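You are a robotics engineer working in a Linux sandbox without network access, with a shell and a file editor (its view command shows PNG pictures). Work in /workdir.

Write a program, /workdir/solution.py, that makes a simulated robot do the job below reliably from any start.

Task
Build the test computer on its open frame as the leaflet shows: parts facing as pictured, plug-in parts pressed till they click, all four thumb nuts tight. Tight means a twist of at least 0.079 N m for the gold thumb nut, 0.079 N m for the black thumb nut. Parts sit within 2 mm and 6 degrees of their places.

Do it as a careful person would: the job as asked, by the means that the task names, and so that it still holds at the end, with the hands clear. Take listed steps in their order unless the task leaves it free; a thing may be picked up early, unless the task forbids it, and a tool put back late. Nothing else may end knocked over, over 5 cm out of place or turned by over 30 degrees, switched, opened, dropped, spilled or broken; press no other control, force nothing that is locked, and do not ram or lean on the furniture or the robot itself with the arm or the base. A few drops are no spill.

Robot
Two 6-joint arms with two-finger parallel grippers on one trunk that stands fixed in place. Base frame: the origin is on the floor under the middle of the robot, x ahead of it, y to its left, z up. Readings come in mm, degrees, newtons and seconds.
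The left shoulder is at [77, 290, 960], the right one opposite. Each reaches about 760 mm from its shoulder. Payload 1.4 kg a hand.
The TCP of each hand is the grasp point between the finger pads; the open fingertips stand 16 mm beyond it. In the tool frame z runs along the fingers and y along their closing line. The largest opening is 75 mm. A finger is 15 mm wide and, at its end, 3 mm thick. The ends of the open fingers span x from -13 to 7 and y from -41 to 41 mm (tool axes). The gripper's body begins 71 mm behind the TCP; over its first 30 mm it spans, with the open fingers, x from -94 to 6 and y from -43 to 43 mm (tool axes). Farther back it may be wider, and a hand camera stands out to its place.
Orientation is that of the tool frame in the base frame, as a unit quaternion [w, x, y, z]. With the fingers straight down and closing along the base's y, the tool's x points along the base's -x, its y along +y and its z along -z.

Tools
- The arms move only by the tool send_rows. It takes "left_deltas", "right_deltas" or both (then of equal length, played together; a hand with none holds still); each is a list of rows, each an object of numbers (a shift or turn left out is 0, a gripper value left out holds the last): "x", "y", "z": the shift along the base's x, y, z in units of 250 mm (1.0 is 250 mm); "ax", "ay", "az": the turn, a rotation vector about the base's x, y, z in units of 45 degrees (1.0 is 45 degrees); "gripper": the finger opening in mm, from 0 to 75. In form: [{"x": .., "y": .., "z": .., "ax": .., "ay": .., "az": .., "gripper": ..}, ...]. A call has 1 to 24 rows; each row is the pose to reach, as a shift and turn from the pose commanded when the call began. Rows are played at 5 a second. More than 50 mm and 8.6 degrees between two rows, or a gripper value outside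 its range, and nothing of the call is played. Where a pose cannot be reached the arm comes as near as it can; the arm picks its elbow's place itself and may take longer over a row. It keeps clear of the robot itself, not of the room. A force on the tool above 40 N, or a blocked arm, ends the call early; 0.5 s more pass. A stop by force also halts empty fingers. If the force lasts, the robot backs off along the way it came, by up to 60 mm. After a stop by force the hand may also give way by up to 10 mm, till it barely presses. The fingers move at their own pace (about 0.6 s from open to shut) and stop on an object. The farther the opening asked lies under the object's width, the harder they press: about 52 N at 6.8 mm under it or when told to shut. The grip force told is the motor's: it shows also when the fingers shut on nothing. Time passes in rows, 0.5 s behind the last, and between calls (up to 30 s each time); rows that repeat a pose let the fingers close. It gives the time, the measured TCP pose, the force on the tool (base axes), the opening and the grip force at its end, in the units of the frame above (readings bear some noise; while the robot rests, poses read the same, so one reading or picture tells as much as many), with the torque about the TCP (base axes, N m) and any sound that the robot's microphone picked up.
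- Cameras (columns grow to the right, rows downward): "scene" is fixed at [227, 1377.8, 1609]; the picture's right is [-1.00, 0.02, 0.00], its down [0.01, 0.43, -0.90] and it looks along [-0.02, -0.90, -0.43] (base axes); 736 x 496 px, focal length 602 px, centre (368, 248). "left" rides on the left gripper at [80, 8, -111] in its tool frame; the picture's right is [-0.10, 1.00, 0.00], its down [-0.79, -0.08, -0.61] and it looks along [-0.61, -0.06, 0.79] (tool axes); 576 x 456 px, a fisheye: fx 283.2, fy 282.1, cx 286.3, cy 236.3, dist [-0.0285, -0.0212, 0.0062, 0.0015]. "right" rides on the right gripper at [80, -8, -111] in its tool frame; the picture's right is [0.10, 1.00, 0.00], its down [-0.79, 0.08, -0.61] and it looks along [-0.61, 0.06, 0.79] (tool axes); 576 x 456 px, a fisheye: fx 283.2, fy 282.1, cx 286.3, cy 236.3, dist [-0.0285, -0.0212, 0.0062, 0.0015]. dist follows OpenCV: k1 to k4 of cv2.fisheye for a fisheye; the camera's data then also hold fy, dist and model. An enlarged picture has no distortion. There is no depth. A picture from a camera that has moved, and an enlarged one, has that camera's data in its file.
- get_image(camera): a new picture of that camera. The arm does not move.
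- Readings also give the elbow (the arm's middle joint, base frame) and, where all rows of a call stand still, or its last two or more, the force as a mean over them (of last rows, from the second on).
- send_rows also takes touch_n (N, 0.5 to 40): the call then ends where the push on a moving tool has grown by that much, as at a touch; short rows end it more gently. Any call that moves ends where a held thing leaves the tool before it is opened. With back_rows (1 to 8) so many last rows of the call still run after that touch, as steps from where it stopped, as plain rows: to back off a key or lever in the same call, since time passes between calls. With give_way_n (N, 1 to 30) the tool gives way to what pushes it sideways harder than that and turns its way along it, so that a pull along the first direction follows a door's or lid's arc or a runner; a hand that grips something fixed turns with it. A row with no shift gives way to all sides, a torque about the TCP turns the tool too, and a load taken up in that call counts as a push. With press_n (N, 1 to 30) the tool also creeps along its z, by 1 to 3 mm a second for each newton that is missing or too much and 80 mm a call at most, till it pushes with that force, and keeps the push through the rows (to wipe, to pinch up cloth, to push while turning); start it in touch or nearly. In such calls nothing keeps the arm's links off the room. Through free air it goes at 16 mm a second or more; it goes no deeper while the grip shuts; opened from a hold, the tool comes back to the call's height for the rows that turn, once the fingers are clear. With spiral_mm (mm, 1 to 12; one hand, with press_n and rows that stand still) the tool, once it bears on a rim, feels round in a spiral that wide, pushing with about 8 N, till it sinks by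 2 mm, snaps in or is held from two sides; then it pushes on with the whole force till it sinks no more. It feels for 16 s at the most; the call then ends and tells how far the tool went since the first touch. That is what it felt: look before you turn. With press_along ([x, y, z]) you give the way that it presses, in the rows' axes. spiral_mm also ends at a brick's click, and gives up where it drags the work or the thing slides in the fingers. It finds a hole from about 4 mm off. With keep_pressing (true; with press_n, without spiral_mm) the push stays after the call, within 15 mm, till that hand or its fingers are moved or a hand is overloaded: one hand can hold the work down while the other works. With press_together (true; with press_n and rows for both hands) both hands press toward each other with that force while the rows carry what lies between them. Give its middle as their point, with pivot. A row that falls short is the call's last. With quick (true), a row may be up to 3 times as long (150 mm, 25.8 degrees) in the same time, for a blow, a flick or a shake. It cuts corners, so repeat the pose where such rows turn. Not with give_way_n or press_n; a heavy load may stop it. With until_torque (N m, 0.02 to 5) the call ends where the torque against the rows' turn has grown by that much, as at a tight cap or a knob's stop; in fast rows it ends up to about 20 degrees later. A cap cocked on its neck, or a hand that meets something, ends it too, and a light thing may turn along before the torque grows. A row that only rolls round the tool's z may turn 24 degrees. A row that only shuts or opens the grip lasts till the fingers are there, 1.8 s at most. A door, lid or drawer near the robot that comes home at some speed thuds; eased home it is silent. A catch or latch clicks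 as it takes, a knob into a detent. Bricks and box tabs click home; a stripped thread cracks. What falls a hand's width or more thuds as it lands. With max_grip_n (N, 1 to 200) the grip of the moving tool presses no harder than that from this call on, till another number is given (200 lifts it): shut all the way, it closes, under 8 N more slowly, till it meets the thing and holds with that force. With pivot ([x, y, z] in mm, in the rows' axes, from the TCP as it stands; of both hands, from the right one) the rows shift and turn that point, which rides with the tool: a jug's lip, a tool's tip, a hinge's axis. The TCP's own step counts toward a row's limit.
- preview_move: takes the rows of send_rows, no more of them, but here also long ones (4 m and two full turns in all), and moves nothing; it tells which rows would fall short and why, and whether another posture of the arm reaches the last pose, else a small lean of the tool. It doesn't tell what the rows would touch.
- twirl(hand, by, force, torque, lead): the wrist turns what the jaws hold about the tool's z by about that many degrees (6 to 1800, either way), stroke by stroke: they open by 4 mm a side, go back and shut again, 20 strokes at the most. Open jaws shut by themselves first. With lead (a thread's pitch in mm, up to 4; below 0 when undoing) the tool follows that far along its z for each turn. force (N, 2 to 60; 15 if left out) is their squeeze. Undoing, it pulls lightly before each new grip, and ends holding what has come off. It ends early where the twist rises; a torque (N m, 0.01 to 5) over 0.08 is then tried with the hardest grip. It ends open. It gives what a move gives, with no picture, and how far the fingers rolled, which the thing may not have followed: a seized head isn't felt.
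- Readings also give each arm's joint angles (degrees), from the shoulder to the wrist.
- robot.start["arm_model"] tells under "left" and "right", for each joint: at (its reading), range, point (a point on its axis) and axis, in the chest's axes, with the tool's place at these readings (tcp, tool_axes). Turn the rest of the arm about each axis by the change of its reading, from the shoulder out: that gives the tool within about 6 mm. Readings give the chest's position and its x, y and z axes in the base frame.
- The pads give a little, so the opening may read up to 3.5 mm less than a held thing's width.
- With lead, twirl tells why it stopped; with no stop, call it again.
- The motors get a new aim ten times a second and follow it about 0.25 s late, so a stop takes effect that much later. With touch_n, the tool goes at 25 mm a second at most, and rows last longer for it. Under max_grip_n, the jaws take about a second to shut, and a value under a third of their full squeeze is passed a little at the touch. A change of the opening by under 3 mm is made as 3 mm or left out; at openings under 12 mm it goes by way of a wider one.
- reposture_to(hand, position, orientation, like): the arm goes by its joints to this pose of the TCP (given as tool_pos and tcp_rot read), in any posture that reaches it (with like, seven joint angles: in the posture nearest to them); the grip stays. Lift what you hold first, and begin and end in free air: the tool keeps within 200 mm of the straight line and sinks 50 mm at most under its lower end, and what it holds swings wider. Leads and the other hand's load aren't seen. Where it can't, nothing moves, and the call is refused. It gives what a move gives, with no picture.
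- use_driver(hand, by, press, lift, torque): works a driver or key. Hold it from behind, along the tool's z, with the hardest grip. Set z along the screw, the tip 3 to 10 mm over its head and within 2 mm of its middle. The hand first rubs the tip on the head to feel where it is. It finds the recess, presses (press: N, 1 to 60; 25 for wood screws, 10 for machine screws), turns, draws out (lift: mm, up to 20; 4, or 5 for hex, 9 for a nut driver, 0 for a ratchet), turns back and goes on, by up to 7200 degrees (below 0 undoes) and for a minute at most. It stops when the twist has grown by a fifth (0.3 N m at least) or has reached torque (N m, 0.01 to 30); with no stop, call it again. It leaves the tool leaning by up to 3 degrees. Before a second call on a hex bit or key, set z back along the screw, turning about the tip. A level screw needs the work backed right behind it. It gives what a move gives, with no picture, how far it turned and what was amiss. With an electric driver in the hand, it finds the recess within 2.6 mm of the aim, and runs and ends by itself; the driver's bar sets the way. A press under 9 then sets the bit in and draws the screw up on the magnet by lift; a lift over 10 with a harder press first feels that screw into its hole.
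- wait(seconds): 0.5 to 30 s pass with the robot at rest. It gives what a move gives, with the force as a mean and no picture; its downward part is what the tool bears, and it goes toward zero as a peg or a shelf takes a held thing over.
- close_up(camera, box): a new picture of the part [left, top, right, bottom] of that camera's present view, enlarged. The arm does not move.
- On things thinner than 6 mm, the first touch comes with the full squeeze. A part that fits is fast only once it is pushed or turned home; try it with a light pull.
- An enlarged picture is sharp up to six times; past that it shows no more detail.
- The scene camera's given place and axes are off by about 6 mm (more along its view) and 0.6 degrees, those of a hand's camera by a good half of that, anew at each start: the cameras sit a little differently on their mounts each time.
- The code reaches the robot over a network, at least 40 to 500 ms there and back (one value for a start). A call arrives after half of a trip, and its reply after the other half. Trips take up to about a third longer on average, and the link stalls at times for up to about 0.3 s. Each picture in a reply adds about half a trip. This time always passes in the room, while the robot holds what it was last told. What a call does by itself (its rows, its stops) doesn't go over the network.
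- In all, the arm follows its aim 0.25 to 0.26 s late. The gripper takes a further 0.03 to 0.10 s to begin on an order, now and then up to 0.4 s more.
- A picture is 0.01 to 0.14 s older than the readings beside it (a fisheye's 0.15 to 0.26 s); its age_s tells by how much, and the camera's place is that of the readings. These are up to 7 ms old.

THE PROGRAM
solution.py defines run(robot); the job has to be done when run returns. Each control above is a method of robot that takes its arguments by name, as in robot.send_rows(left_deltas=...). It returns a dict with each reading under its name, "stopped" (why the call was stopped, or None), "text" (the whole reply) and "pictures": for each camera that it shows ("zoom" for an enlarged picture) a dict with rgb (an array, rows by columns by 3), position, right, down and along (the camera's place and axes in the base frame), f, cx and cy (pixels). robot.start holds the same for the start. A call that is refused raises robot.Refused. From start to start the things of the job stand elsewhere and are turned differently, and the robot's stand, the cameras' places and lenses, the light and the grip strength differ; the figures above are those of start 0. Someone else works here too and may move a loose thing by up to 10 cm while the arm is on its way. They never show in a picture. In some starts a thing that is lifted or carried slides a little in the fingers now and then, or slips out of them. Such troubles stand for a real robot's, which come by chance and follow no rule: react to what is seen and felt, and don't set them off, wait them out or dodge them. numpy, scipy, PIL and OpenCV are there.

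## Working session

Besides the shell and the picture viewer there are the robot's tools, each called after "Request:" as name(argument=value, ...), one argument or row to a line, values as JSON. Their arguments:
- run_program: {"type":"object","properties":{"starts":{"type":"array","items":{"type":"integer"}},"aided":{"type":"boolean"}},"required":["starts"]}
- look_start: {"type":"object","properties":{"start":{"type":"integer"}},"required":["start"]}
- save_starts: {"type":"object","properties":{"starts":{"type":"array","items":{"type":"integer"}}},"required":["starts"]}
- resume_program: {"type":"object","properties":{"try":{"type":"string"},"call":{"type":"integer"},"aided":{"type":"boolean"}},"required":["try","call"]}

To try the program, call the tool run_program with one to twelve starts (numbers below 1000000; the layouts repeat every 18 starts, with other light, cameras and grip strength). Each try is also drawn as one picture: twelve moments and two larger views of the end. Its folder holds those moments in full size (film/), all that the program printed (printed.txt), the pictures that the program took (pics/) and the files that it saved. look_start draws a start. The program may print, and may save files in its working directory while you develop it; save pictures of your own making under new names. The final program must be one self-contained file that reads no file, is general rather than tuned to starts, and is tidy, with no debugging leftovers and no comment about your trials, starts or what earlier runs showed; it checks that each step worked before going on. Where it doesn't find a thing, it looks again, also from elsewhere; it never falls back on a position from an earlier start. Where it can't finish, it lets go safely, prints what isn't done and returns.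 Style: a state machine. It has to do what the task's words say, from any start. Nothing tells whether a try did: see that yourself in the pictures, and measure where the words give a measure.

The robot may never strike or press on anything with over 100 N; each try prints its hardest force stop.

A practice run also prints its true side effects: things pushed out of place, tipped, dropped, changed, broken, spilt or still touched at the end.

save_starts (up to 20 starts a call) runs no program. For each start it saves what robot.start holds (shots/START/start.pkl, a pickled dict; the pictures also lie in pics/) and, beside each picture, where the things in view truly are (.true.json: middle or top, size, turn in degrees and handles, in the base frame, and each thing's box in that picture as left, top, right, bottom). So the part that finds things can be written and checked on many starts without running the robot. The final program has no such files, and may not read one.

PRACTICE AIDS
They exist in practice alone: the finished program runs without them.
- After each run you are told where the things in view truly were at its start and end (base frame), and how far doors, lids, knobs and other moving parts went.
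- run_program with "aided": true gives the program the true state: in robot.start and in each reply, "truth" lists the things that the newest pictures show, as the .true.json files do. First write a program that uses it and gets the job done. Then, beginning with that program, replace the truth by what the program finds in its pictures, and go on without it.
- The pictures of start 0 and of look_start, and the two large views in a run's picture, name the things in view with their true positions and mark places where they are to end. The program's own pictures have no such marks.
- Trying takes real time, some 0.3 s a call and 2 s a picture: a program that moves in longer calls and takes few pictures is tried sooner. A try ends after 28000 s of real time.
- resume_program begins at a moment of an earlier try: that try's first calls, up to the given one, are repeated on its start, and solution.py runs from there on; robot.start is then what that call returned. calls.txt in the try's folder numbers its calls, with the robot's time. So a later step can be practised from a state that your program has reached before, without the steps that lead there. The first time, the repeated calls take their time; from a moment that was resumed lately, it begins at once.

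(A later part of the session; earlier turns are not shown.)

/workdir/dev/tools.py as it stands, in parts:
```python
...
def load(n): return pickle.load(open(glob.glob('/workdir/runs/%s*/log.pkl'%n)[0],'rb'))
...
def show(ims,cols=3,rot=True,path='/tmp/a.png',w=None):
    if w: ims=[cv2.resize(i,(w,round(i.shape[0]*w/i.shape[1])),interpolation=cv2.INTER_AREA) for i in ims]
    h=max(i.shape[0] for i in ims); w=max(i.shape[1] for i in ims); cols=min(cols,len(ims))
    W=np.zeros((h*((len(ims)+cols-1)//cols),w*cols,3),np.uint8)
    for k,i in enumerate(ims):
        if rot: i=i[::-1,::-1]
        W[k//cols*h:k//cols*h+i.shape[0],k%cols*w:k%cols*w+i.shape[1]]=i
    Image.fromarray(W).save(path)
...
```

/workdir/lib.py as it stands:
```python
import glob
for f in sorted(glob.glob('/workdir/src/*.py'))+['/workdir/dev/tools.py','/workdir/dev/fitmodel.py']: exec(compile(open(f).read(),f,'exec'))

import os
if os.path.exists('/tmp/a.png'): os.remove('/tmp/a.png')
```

View /tmp/a.png

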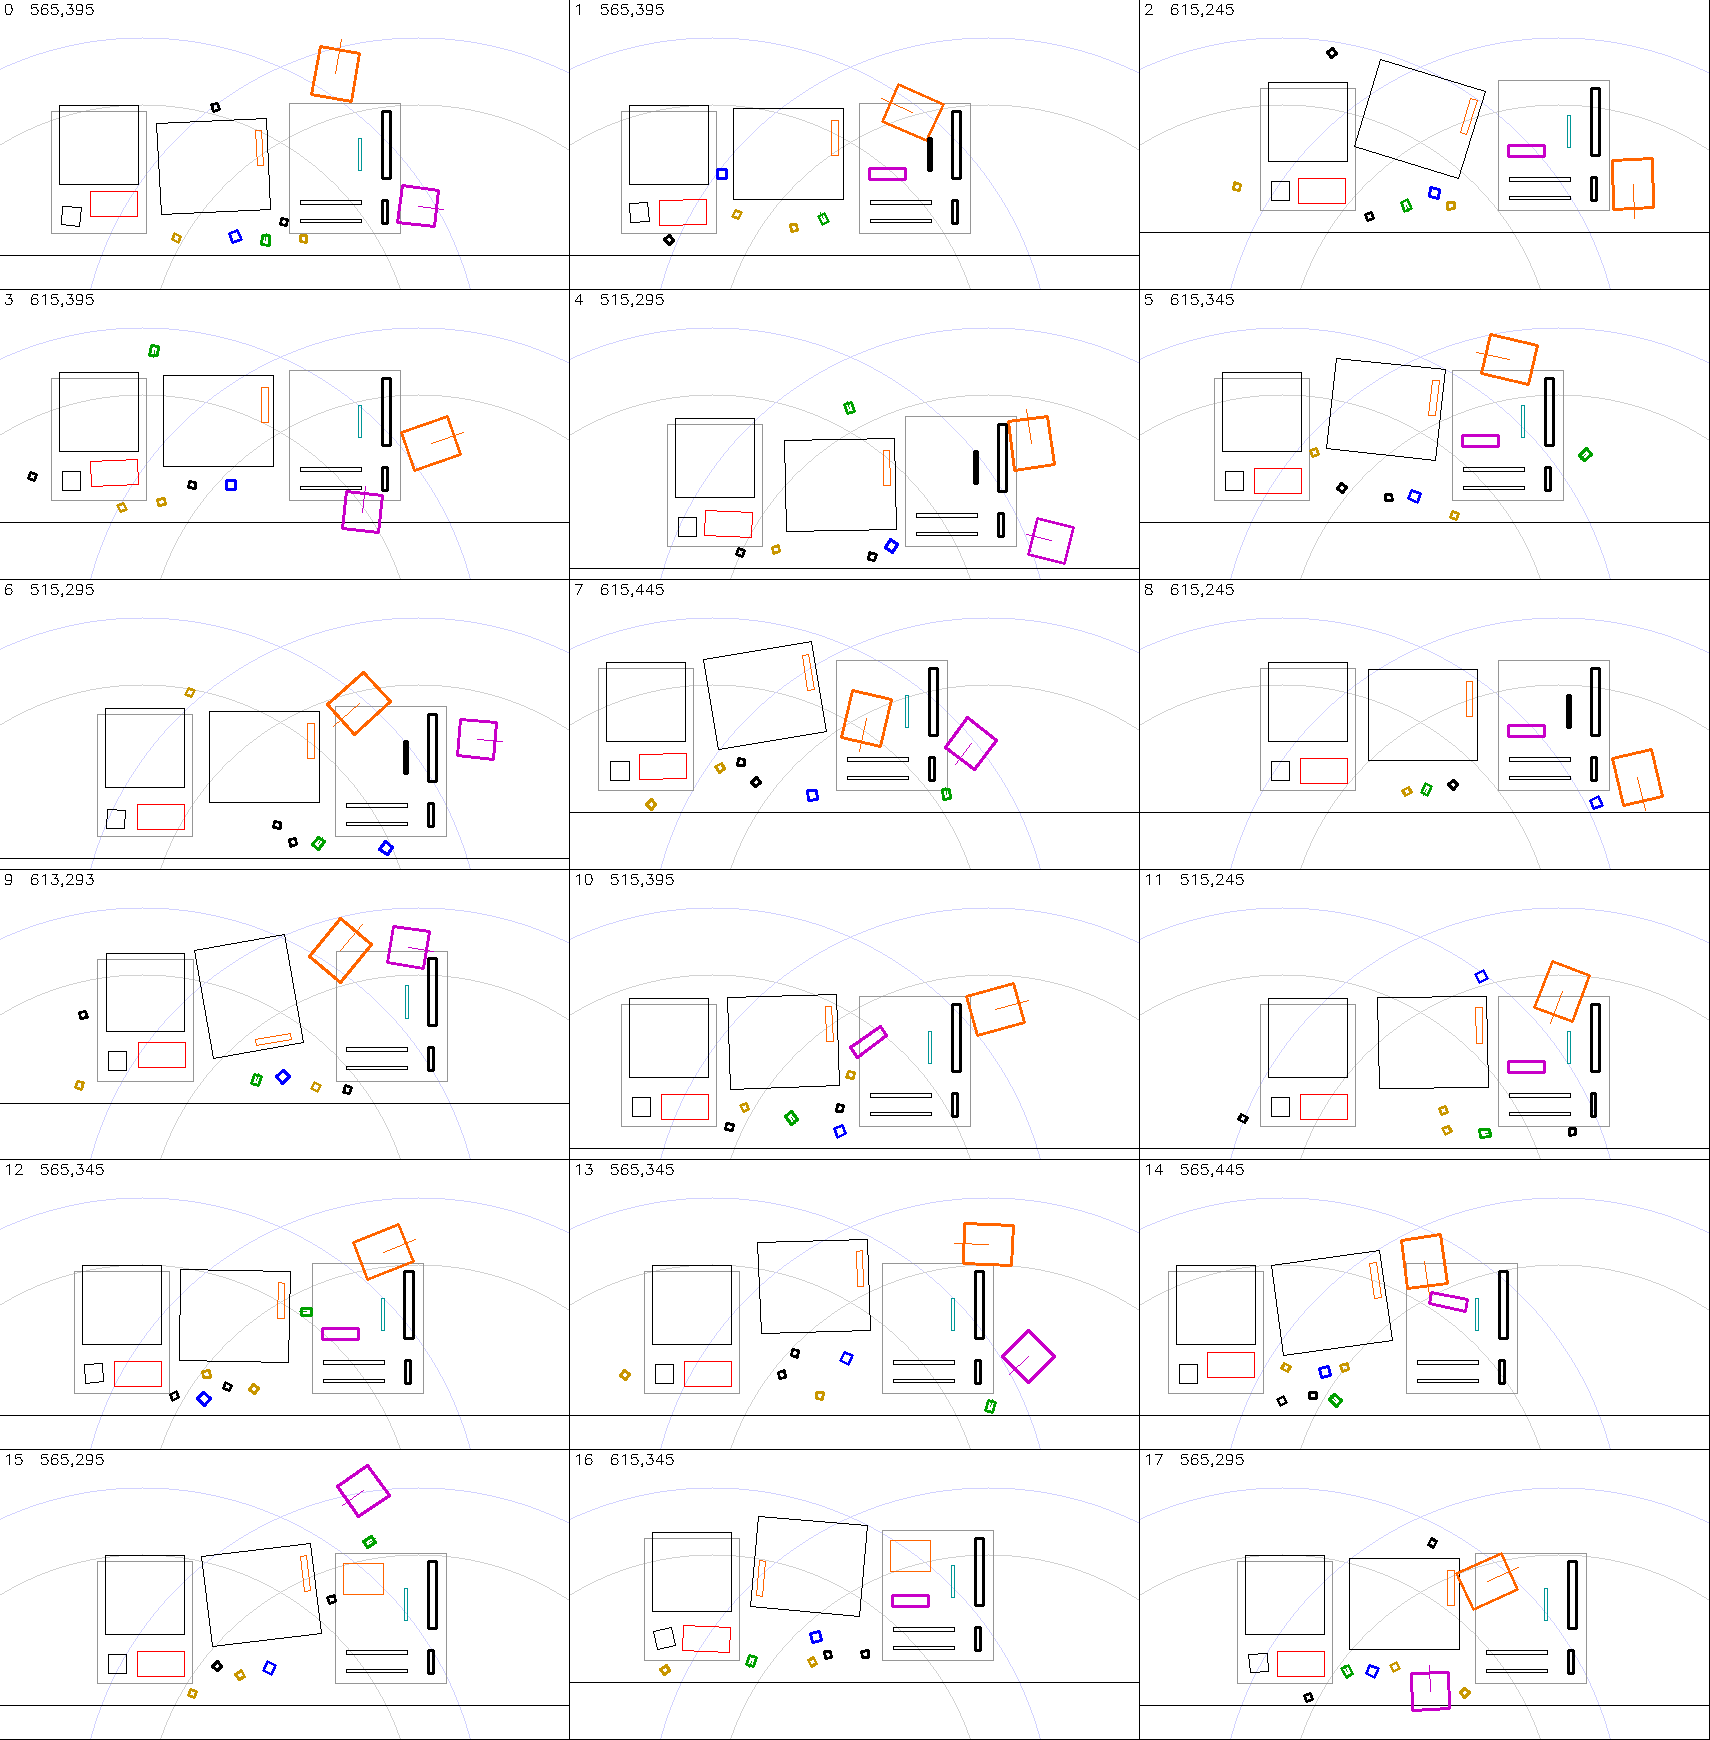

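```bash
cd /workdir && cat > /tmp/t.py <<'EOF'
exec(open('lib.py').read())
ims=[]
for run in ('013_start0','013_start15'):
  logs=pickle.load(open('runs/%s/fr.pkl'%run,'rb'))
  for j in range(6):
    im=np.full((290,290,3),255,np.uint8)
    def px(x,y): return int(145+x*48),int(145-y*110)
    for g in (-2,-1,0,1,2): cv2.line(im,px(g,-2),px(g,2),(220,220,220))
    for g in (-1,-.5,0,.5,1): cv2.line(im,px(-4,g),px(4,g),(220,220,220))
    for log,col in zip(logs,((255,0,0),(0,0,255))):
        A=np.array([l[0] for l in log]);Q=np.array([l[1] for l in log])
        x=np.clip(A[1:,j]-Q[:-1,j],-2.9,2.9); y=(A-Q)[1:,j]
        for a,b,q3 in zip(x,y,Q[1:,2]): cv2.circle(im,px(a,b),1 if q3>60 else 2,col,-1 if q3>60 else 1)
    ims.append(im)
show(ims,6,rot=False)
EOF
python3 /tmp/t.py; sed -n 1,12p runs/013_start0/calls.txt | cut -c1-400; cat runs/009_start0/printed.txt | head -40 | cut -c1-600
```

```text
1 3.0 s send_rows
2 6.0 s send_rows
3 10.1 s send_rows
4 10.2 s get_image
5 11.2 s send_rows
6 12.2 s send_rows
7 13.2 s send_rows
8 14.2 s send_rows
9 15.2 s send_rows
10 19.0 s send_rows
11 19.1 s get_image
12 20.2 s send_rows
```

View /tmp/a.png

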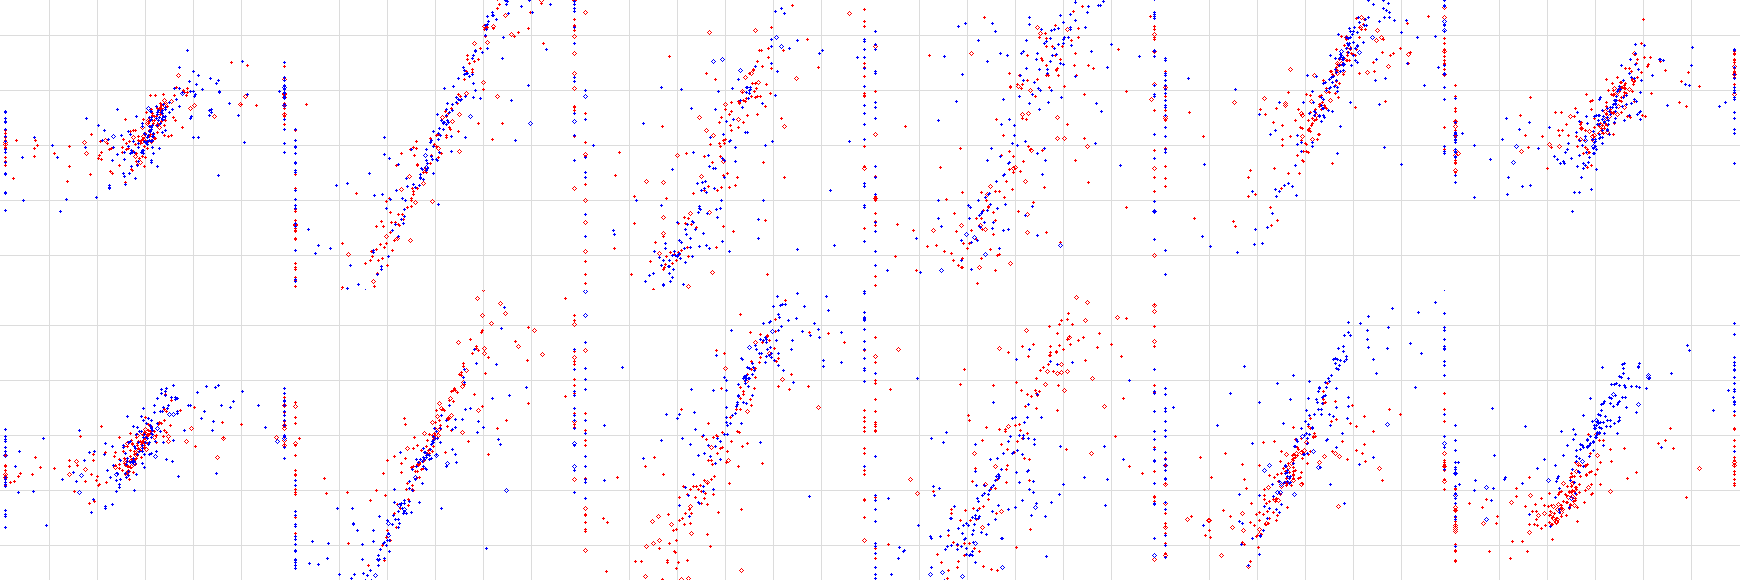

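```bash
cd /workdir && ls && wc -l src/*.py dev/*.py *.py
```

```text
dev
dump.py
lib.py
m.py
pics
runs
shots
solution.py
src
start0
tab.py
  100 src/a_geom.py
   70 src/b_kin.py
  410 src/c_vision.py
  180 src/d_models.py
   26 dev/base0.py
   75 dev/base1.py
   30 dev/cal1.py
   40 dev/cal2.py
   83 dev/fitmodel.py
   36 dev/kin.py
   28 dev/layouts.py
   47 dev/m_board.py
   29 dev/m_cpu.py
   25 dev/m_finger.py
   25 dev/m_frame.py
   19 dev/m_small.py
   60 dev/m_trayb.py
   49 dev/raw.py
   34 dev/tools.py
    8 dump.py
    5 lib.py
   14 m.py
  239 solution.py
   10 tab.py
 1642 total
```

```bash
cd /workdir && cat src/a_geom.py src/b_kin.py dev/raw.py
```

```text
import math

import cv2
import numpy as np
from scipy.spatial.transform import Rotation

# ------------------------------------------------------------------ geometry
# Poses are 4x4 matrices, lengths are millimetres and angles are degrees.

UP = np.array([0.0, 0.0, 1.0])


def turn(vector):
    """Rotation matrix of a rotation vector."""
    return cv2.Rodrigues(np.radians(np.asarray(vector, float)))[0]


def turn_of(matrix):
    """Rotation vector of a rotation matrix or pose."""
    return Rotation.from_matrix(matrix[:3, :3]).as_rotvec(degrees=True)


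def rx(angle):
    return turn((angle, 0, 0))


def ry(angle):
    return turn((0, angle, 0))


def rz(angle):
    return turn((0, 0, angle))


def pose(place=(0, 0, 0), axes=None):
    result = np.eye(4)
    result[:3, 3] = place
    if axes is not None:
        result[:3, :3] = axes
    return result


def inverse(frame):
    return pose(-frame[:3, :3].T @ frame[:3, 3], frame[:3, :3].T)


def apply(frame, points):
    return np.asarray(points, float) @ frame[:3, :3].T + frame[:3, 3]


def shifted(frame, shift):
    """The pose moved along the outer axes."""
    return pose(frame[:3, 3] + shift, frame[:3, :3])


def raised(frame, height):
    return shifted(frame, UP * height)


def turned_about(frame, point, axes):
    """The pose turned about a point, both given in the outer axes."""
    return pose(point + axes @ (frame[:3, 3] - point), axes @ frame[:3, :3])


def blend(first, second, share):
    swing = turn_of(second[:3, :3] @ first[:3, :3].T)
    return pose(first[:3, 3] + share * (second[:3, 3] - first[:3, 3]), turn(share * swing) @ first[:3, :3])


def gap(first, second):
    """Distance and angle between two poses."""
    return norm(first[:3, 3] - second[:3, 3]), norm(turn_of(first[:3, :3] @ second[:3, :3].T))


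def heading(frame):
    return math.degrees(math.atan2(frame[1, 0], frame[0, 0]))


def lean(frame):
    """Angle between a pose's z axis and the vertical."""
    return math.degrees(math.acos(np.clip(frame[2, 2], -1, 1)))


def wrap(angle, period=360.0):
    return (angle + period / 2) % period - period / 2


def norm(vector):
    return float(np.linalg.norm(vector))


def unit(vectors):
    vectors = np.asarray(vectors, float)
    return vectors / (np.linalg.norm(vectors, axis=-1, keepdims=True) + 1e-12)


def hand_axes(yaw=0.0, pitch=0.0, roll=0.0):
    """Tool axes: fingers down, rolled sideways, pitched forward, then turned about the vertical."""
    return rz(yaw) @ ry(-pitch) @ rx(roll) @ np.diag([-1.0, 1.0, -1.0])


# ---------------------------------------------------------------- kinematics

JOINT_LOW = np.array([-148.0, -88.0, 2.0, -88.0, 2.0, -118.0])
JOINT_HIGH = np.array([173.0, 118.0, 175.0, 88.0, 178.0, 118.0])
UPPER_ARM = 264.0
FOREARM = np.array([245.0, 0.0, 60.0])
WRIST_LINK = 74.0
WRIST_TO_TCP = np.array([44.0, 0.0, 166.3])
FLANGE = np.array([[0.0, 0.0, 1.0], [0.0, 1.0, 0.0], [-1.0, 0.0, 0.0]])


class Chain:
    """Forward and inverse kinematics of one arm."""

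    def __init__(self, side):
        self.mirror = 1.0 if side == "left" else -1.0
        self.base = np.array([60.0, 300.0 * self.mirror, 960.0])

    def links(self, q):
        """Points and axes of the six joints, and the tool's pose."""
        m = self.mirror
        swing = rz(-m * q[0])
        shoulder = self.base + swing[:, 0] * 20.0
        elbow = shoulder + swing @ ry(q[1])[:, 2] * UPPER_ARM
        knuckle = elbow + swing @ ry(q[1] + q[2] - 90) @ FOREARM
        link = swing @ ry(q[1] + q[2] + q[3] - 90)
        wrist = knuckle + link[:, 0] * WRIST_LINK
        axes = link @ rz(m * (q[4] - 90)) @ rx(-m * q[5]) @ FLANGE
        points = np.array([self.base, shoulder, elbow, knuckle, wrist, wrist])
        side = swing[:, 1]
        hinges = np.array([-m * UP, side, side, side, m * link[:, 2], -m * axes[:, 2]])
        return points, hinges, pose(wrist + axes @ WRIST_TO_TCP, axes)

    def tool(self, q):
        return self.links(q)[2]

    def jacobian(self, q):
        """Shift (mm) and turn (degrees) of the tool for one degree at each joint."""
        points, hinges, tool = self.links(q)
        return np.vstack([np.radians(np.cross(hinges, tool[:3, 3] - points)).T, hinges.T])

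    def joints(self, tool):
        """Joint angles for a tool pose with the elbow up, or None if it is too far away."""
        m = self.mirror
        axes = tool[:3, :3]
        wrist = tool[:3, 3] - axes @ WRIST_TO_TCP - self.base
        azimuth = math.degrees(math.atan2(wrist[1], wrist[0]))
        local = rz(-azimuth) @ axes @ FLANGE.T
        pitch = math.degrees(math.atan2(-local[2, 0], local[0, 0]))
        bend = math.degrees(math.asin(np.clip(local[1, 0], -1, 1)))
        roll = math.degrees(math.atan2(-local[1, 2], local[1, 1]))
        ahead = math.hypot(wrist[0], wrist[1]) - 20.0 - WRIST_LINK * math.cos(math.radians(pitch))
        above = wrist[2] + WRIST_LINK * math.sin(math.radians(pitch))
        reach, fore = math.hypot(ahead, above), math.hypot(FOREARM[0], FOREARM[2])
        if not abs(UPPER_ARM - fore) < reach < UPPER_ARM + fore:
            return None
        inner = math.acos((UPPER_ARM ** 2 + reach ** 2 - fore ** 2) / (2 * UPPER_ARM * reach))
        crook = math.acos((reach ** 2 - UPPER_ARM ** 2 - fore ** 2) / (2 * UPPER_ARM * fore))
        second = math.degrees(math.atan2(ahead, above) - inner)
        third = math.degrees(crook + math.atan2(FOREARM[2], FOREARM[0]))
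        return np.array([-m * azimuth, second, third, wrap(pitch + 90 - second - third), 90 + m * bend, -m * roll])

    def margin(self, tool):
        """Degrees left before a joint ends or the elbow is stretched; negative where out of reach."""
        q = self.joints(tool)
        if q is None:
            return -90.0
        return float(min((q - JOINT_LOW).min(), (JOINT_HIGH - q).min(), (q[2] - 20.0) / 2, 168 - q[4], q[4] - 12))

import pickle, time
class RawArm:
    def __init__(s,robot,side):
        s.robot=robot; s.side=side; s.c=Chain(side); s.take(robot.start)
        s.aim=s.c.joints(pose(s.T[:3,3],hand_axes())); s.log=[]
    def take(s,r):
        s.r=r; w=r[s.side+'_tcp_rot']
        s.T=pose(r[s.side+'_tool_pos'],Rotation.from_quat(list(w[1:])+[w[0]]).as_matrix())
        s.q=s.c.joints(s.T)
    def go(s,q,grip=None,nmin=1,**kw):
        q0=s.aim.copy(); n=nmin
        while True:
            f=np.linspace(0,1,n+1); f=f*f*(3-2*f)
            P=[s.c.tool(q0+(q-q0)*x) for x in f]
            g=np.array([gap(a,b) for a,b in zip(P,P[1:])]).max(0)
            if g[0]<46 and g[1]<8: break
            n+=1
        for i in range(0,n,24):
            B=P[i]; rows=[dict(zip(('x','y','z','ax','ay','az'),map(float,np.r_[(T[:3,3]-B[:3,3])/250,turn_of(T[:3,:3]@B[:3,:3].T)/45]))) for T in P[i+1:i+25]]
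            if grip is not None: rows[0]['gripper']=grip
            s.take(s.robot.send_rows(**{s.side+'_deltas':rows},**kw))
            if s.r['stopped'] or 'out of reach' in s.r['text']: print('!!',s.r['stopped'],[l for l in s.r['text'].split('\n') if 'reach' in l])
        s.aim=q.copy(); s.log.append((q.copy(),s.q.copy(),n,s.r[s.side+'_ft_force']))
def fish(pic,P):
    v=np.atleast_2d(P)-pic['position']; c=v@np.array([pic['right'],pic['down'],pic['along']]).T
    r=np.hypot(c[:,0],c[:,1]); th=np.arctan2(r,c[:,2]); k=pic['dist']
    d=th*(1+k[0]*th**2+k[1]*th**4+k[2]*th**6+k[3]*th**8)
    return np.c_[pic['cx']+pic['f']*d*c[:,0]/r,pic['cy']+pic['fy']*d*c[:,1]/r]
def view_pose(side,target,dist,yaw,pitch,roll=0,off=22):
    R=hand_axes(yaw,pitch,roll)
    cam=np.array([80,8 if side=='left' else -8,-111.])
    d=np.array([-np.sin(np.radians(off)),0,np.cos(np.radians(off))])
    return pose(np.array(target)-R@(cam+d*dist),R)
LOG=[]
def shoot(A,tag,target=None,half=None):
    robot=A.robot
    pic=robot.get_image(camera=A.side)['pictures'][A.side]
    e=dict(tag=tag,side=A.side,pic=pic,read={k:v for k,v in A.r.items() if k.startswith(A.side)},zoom=[],q=A.q.copy(),aim=A.aim.copy(),T=A.T.copy(),n=len(A.log))
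    if target is not None:
        for t in np.atleast_2d(target):
            u,v=fish(pic,t)[0]; h=half*283/np.linalg.norm(t-pic['position'])
            b=[max(0,u-h),max(0,v-h),min(576,u+h),min(456,v+h)]
            try: e['zoom'].append(robot.close_up(camera=A.side,box=[float(x) for x in b])['pictures']['zoom'])
            except robot.Refused as x: print(x)
    LOG.append(e)
def visit(A,tag,target,dist,yaw,pitch,roll=0,half=60,zooms=None,zmin=865):
    T=view_pose(A.side,target,dist,yaw,pitch,roll)
    if A.c.margin(T)<3 or T[2,3]<zmin: print('skip',tag,yaw,pitch,T[:3,3].round()); return
    A.go(A.c.joints(T)); shoot(A,tag,target if zooms is None else zooms,half)
```

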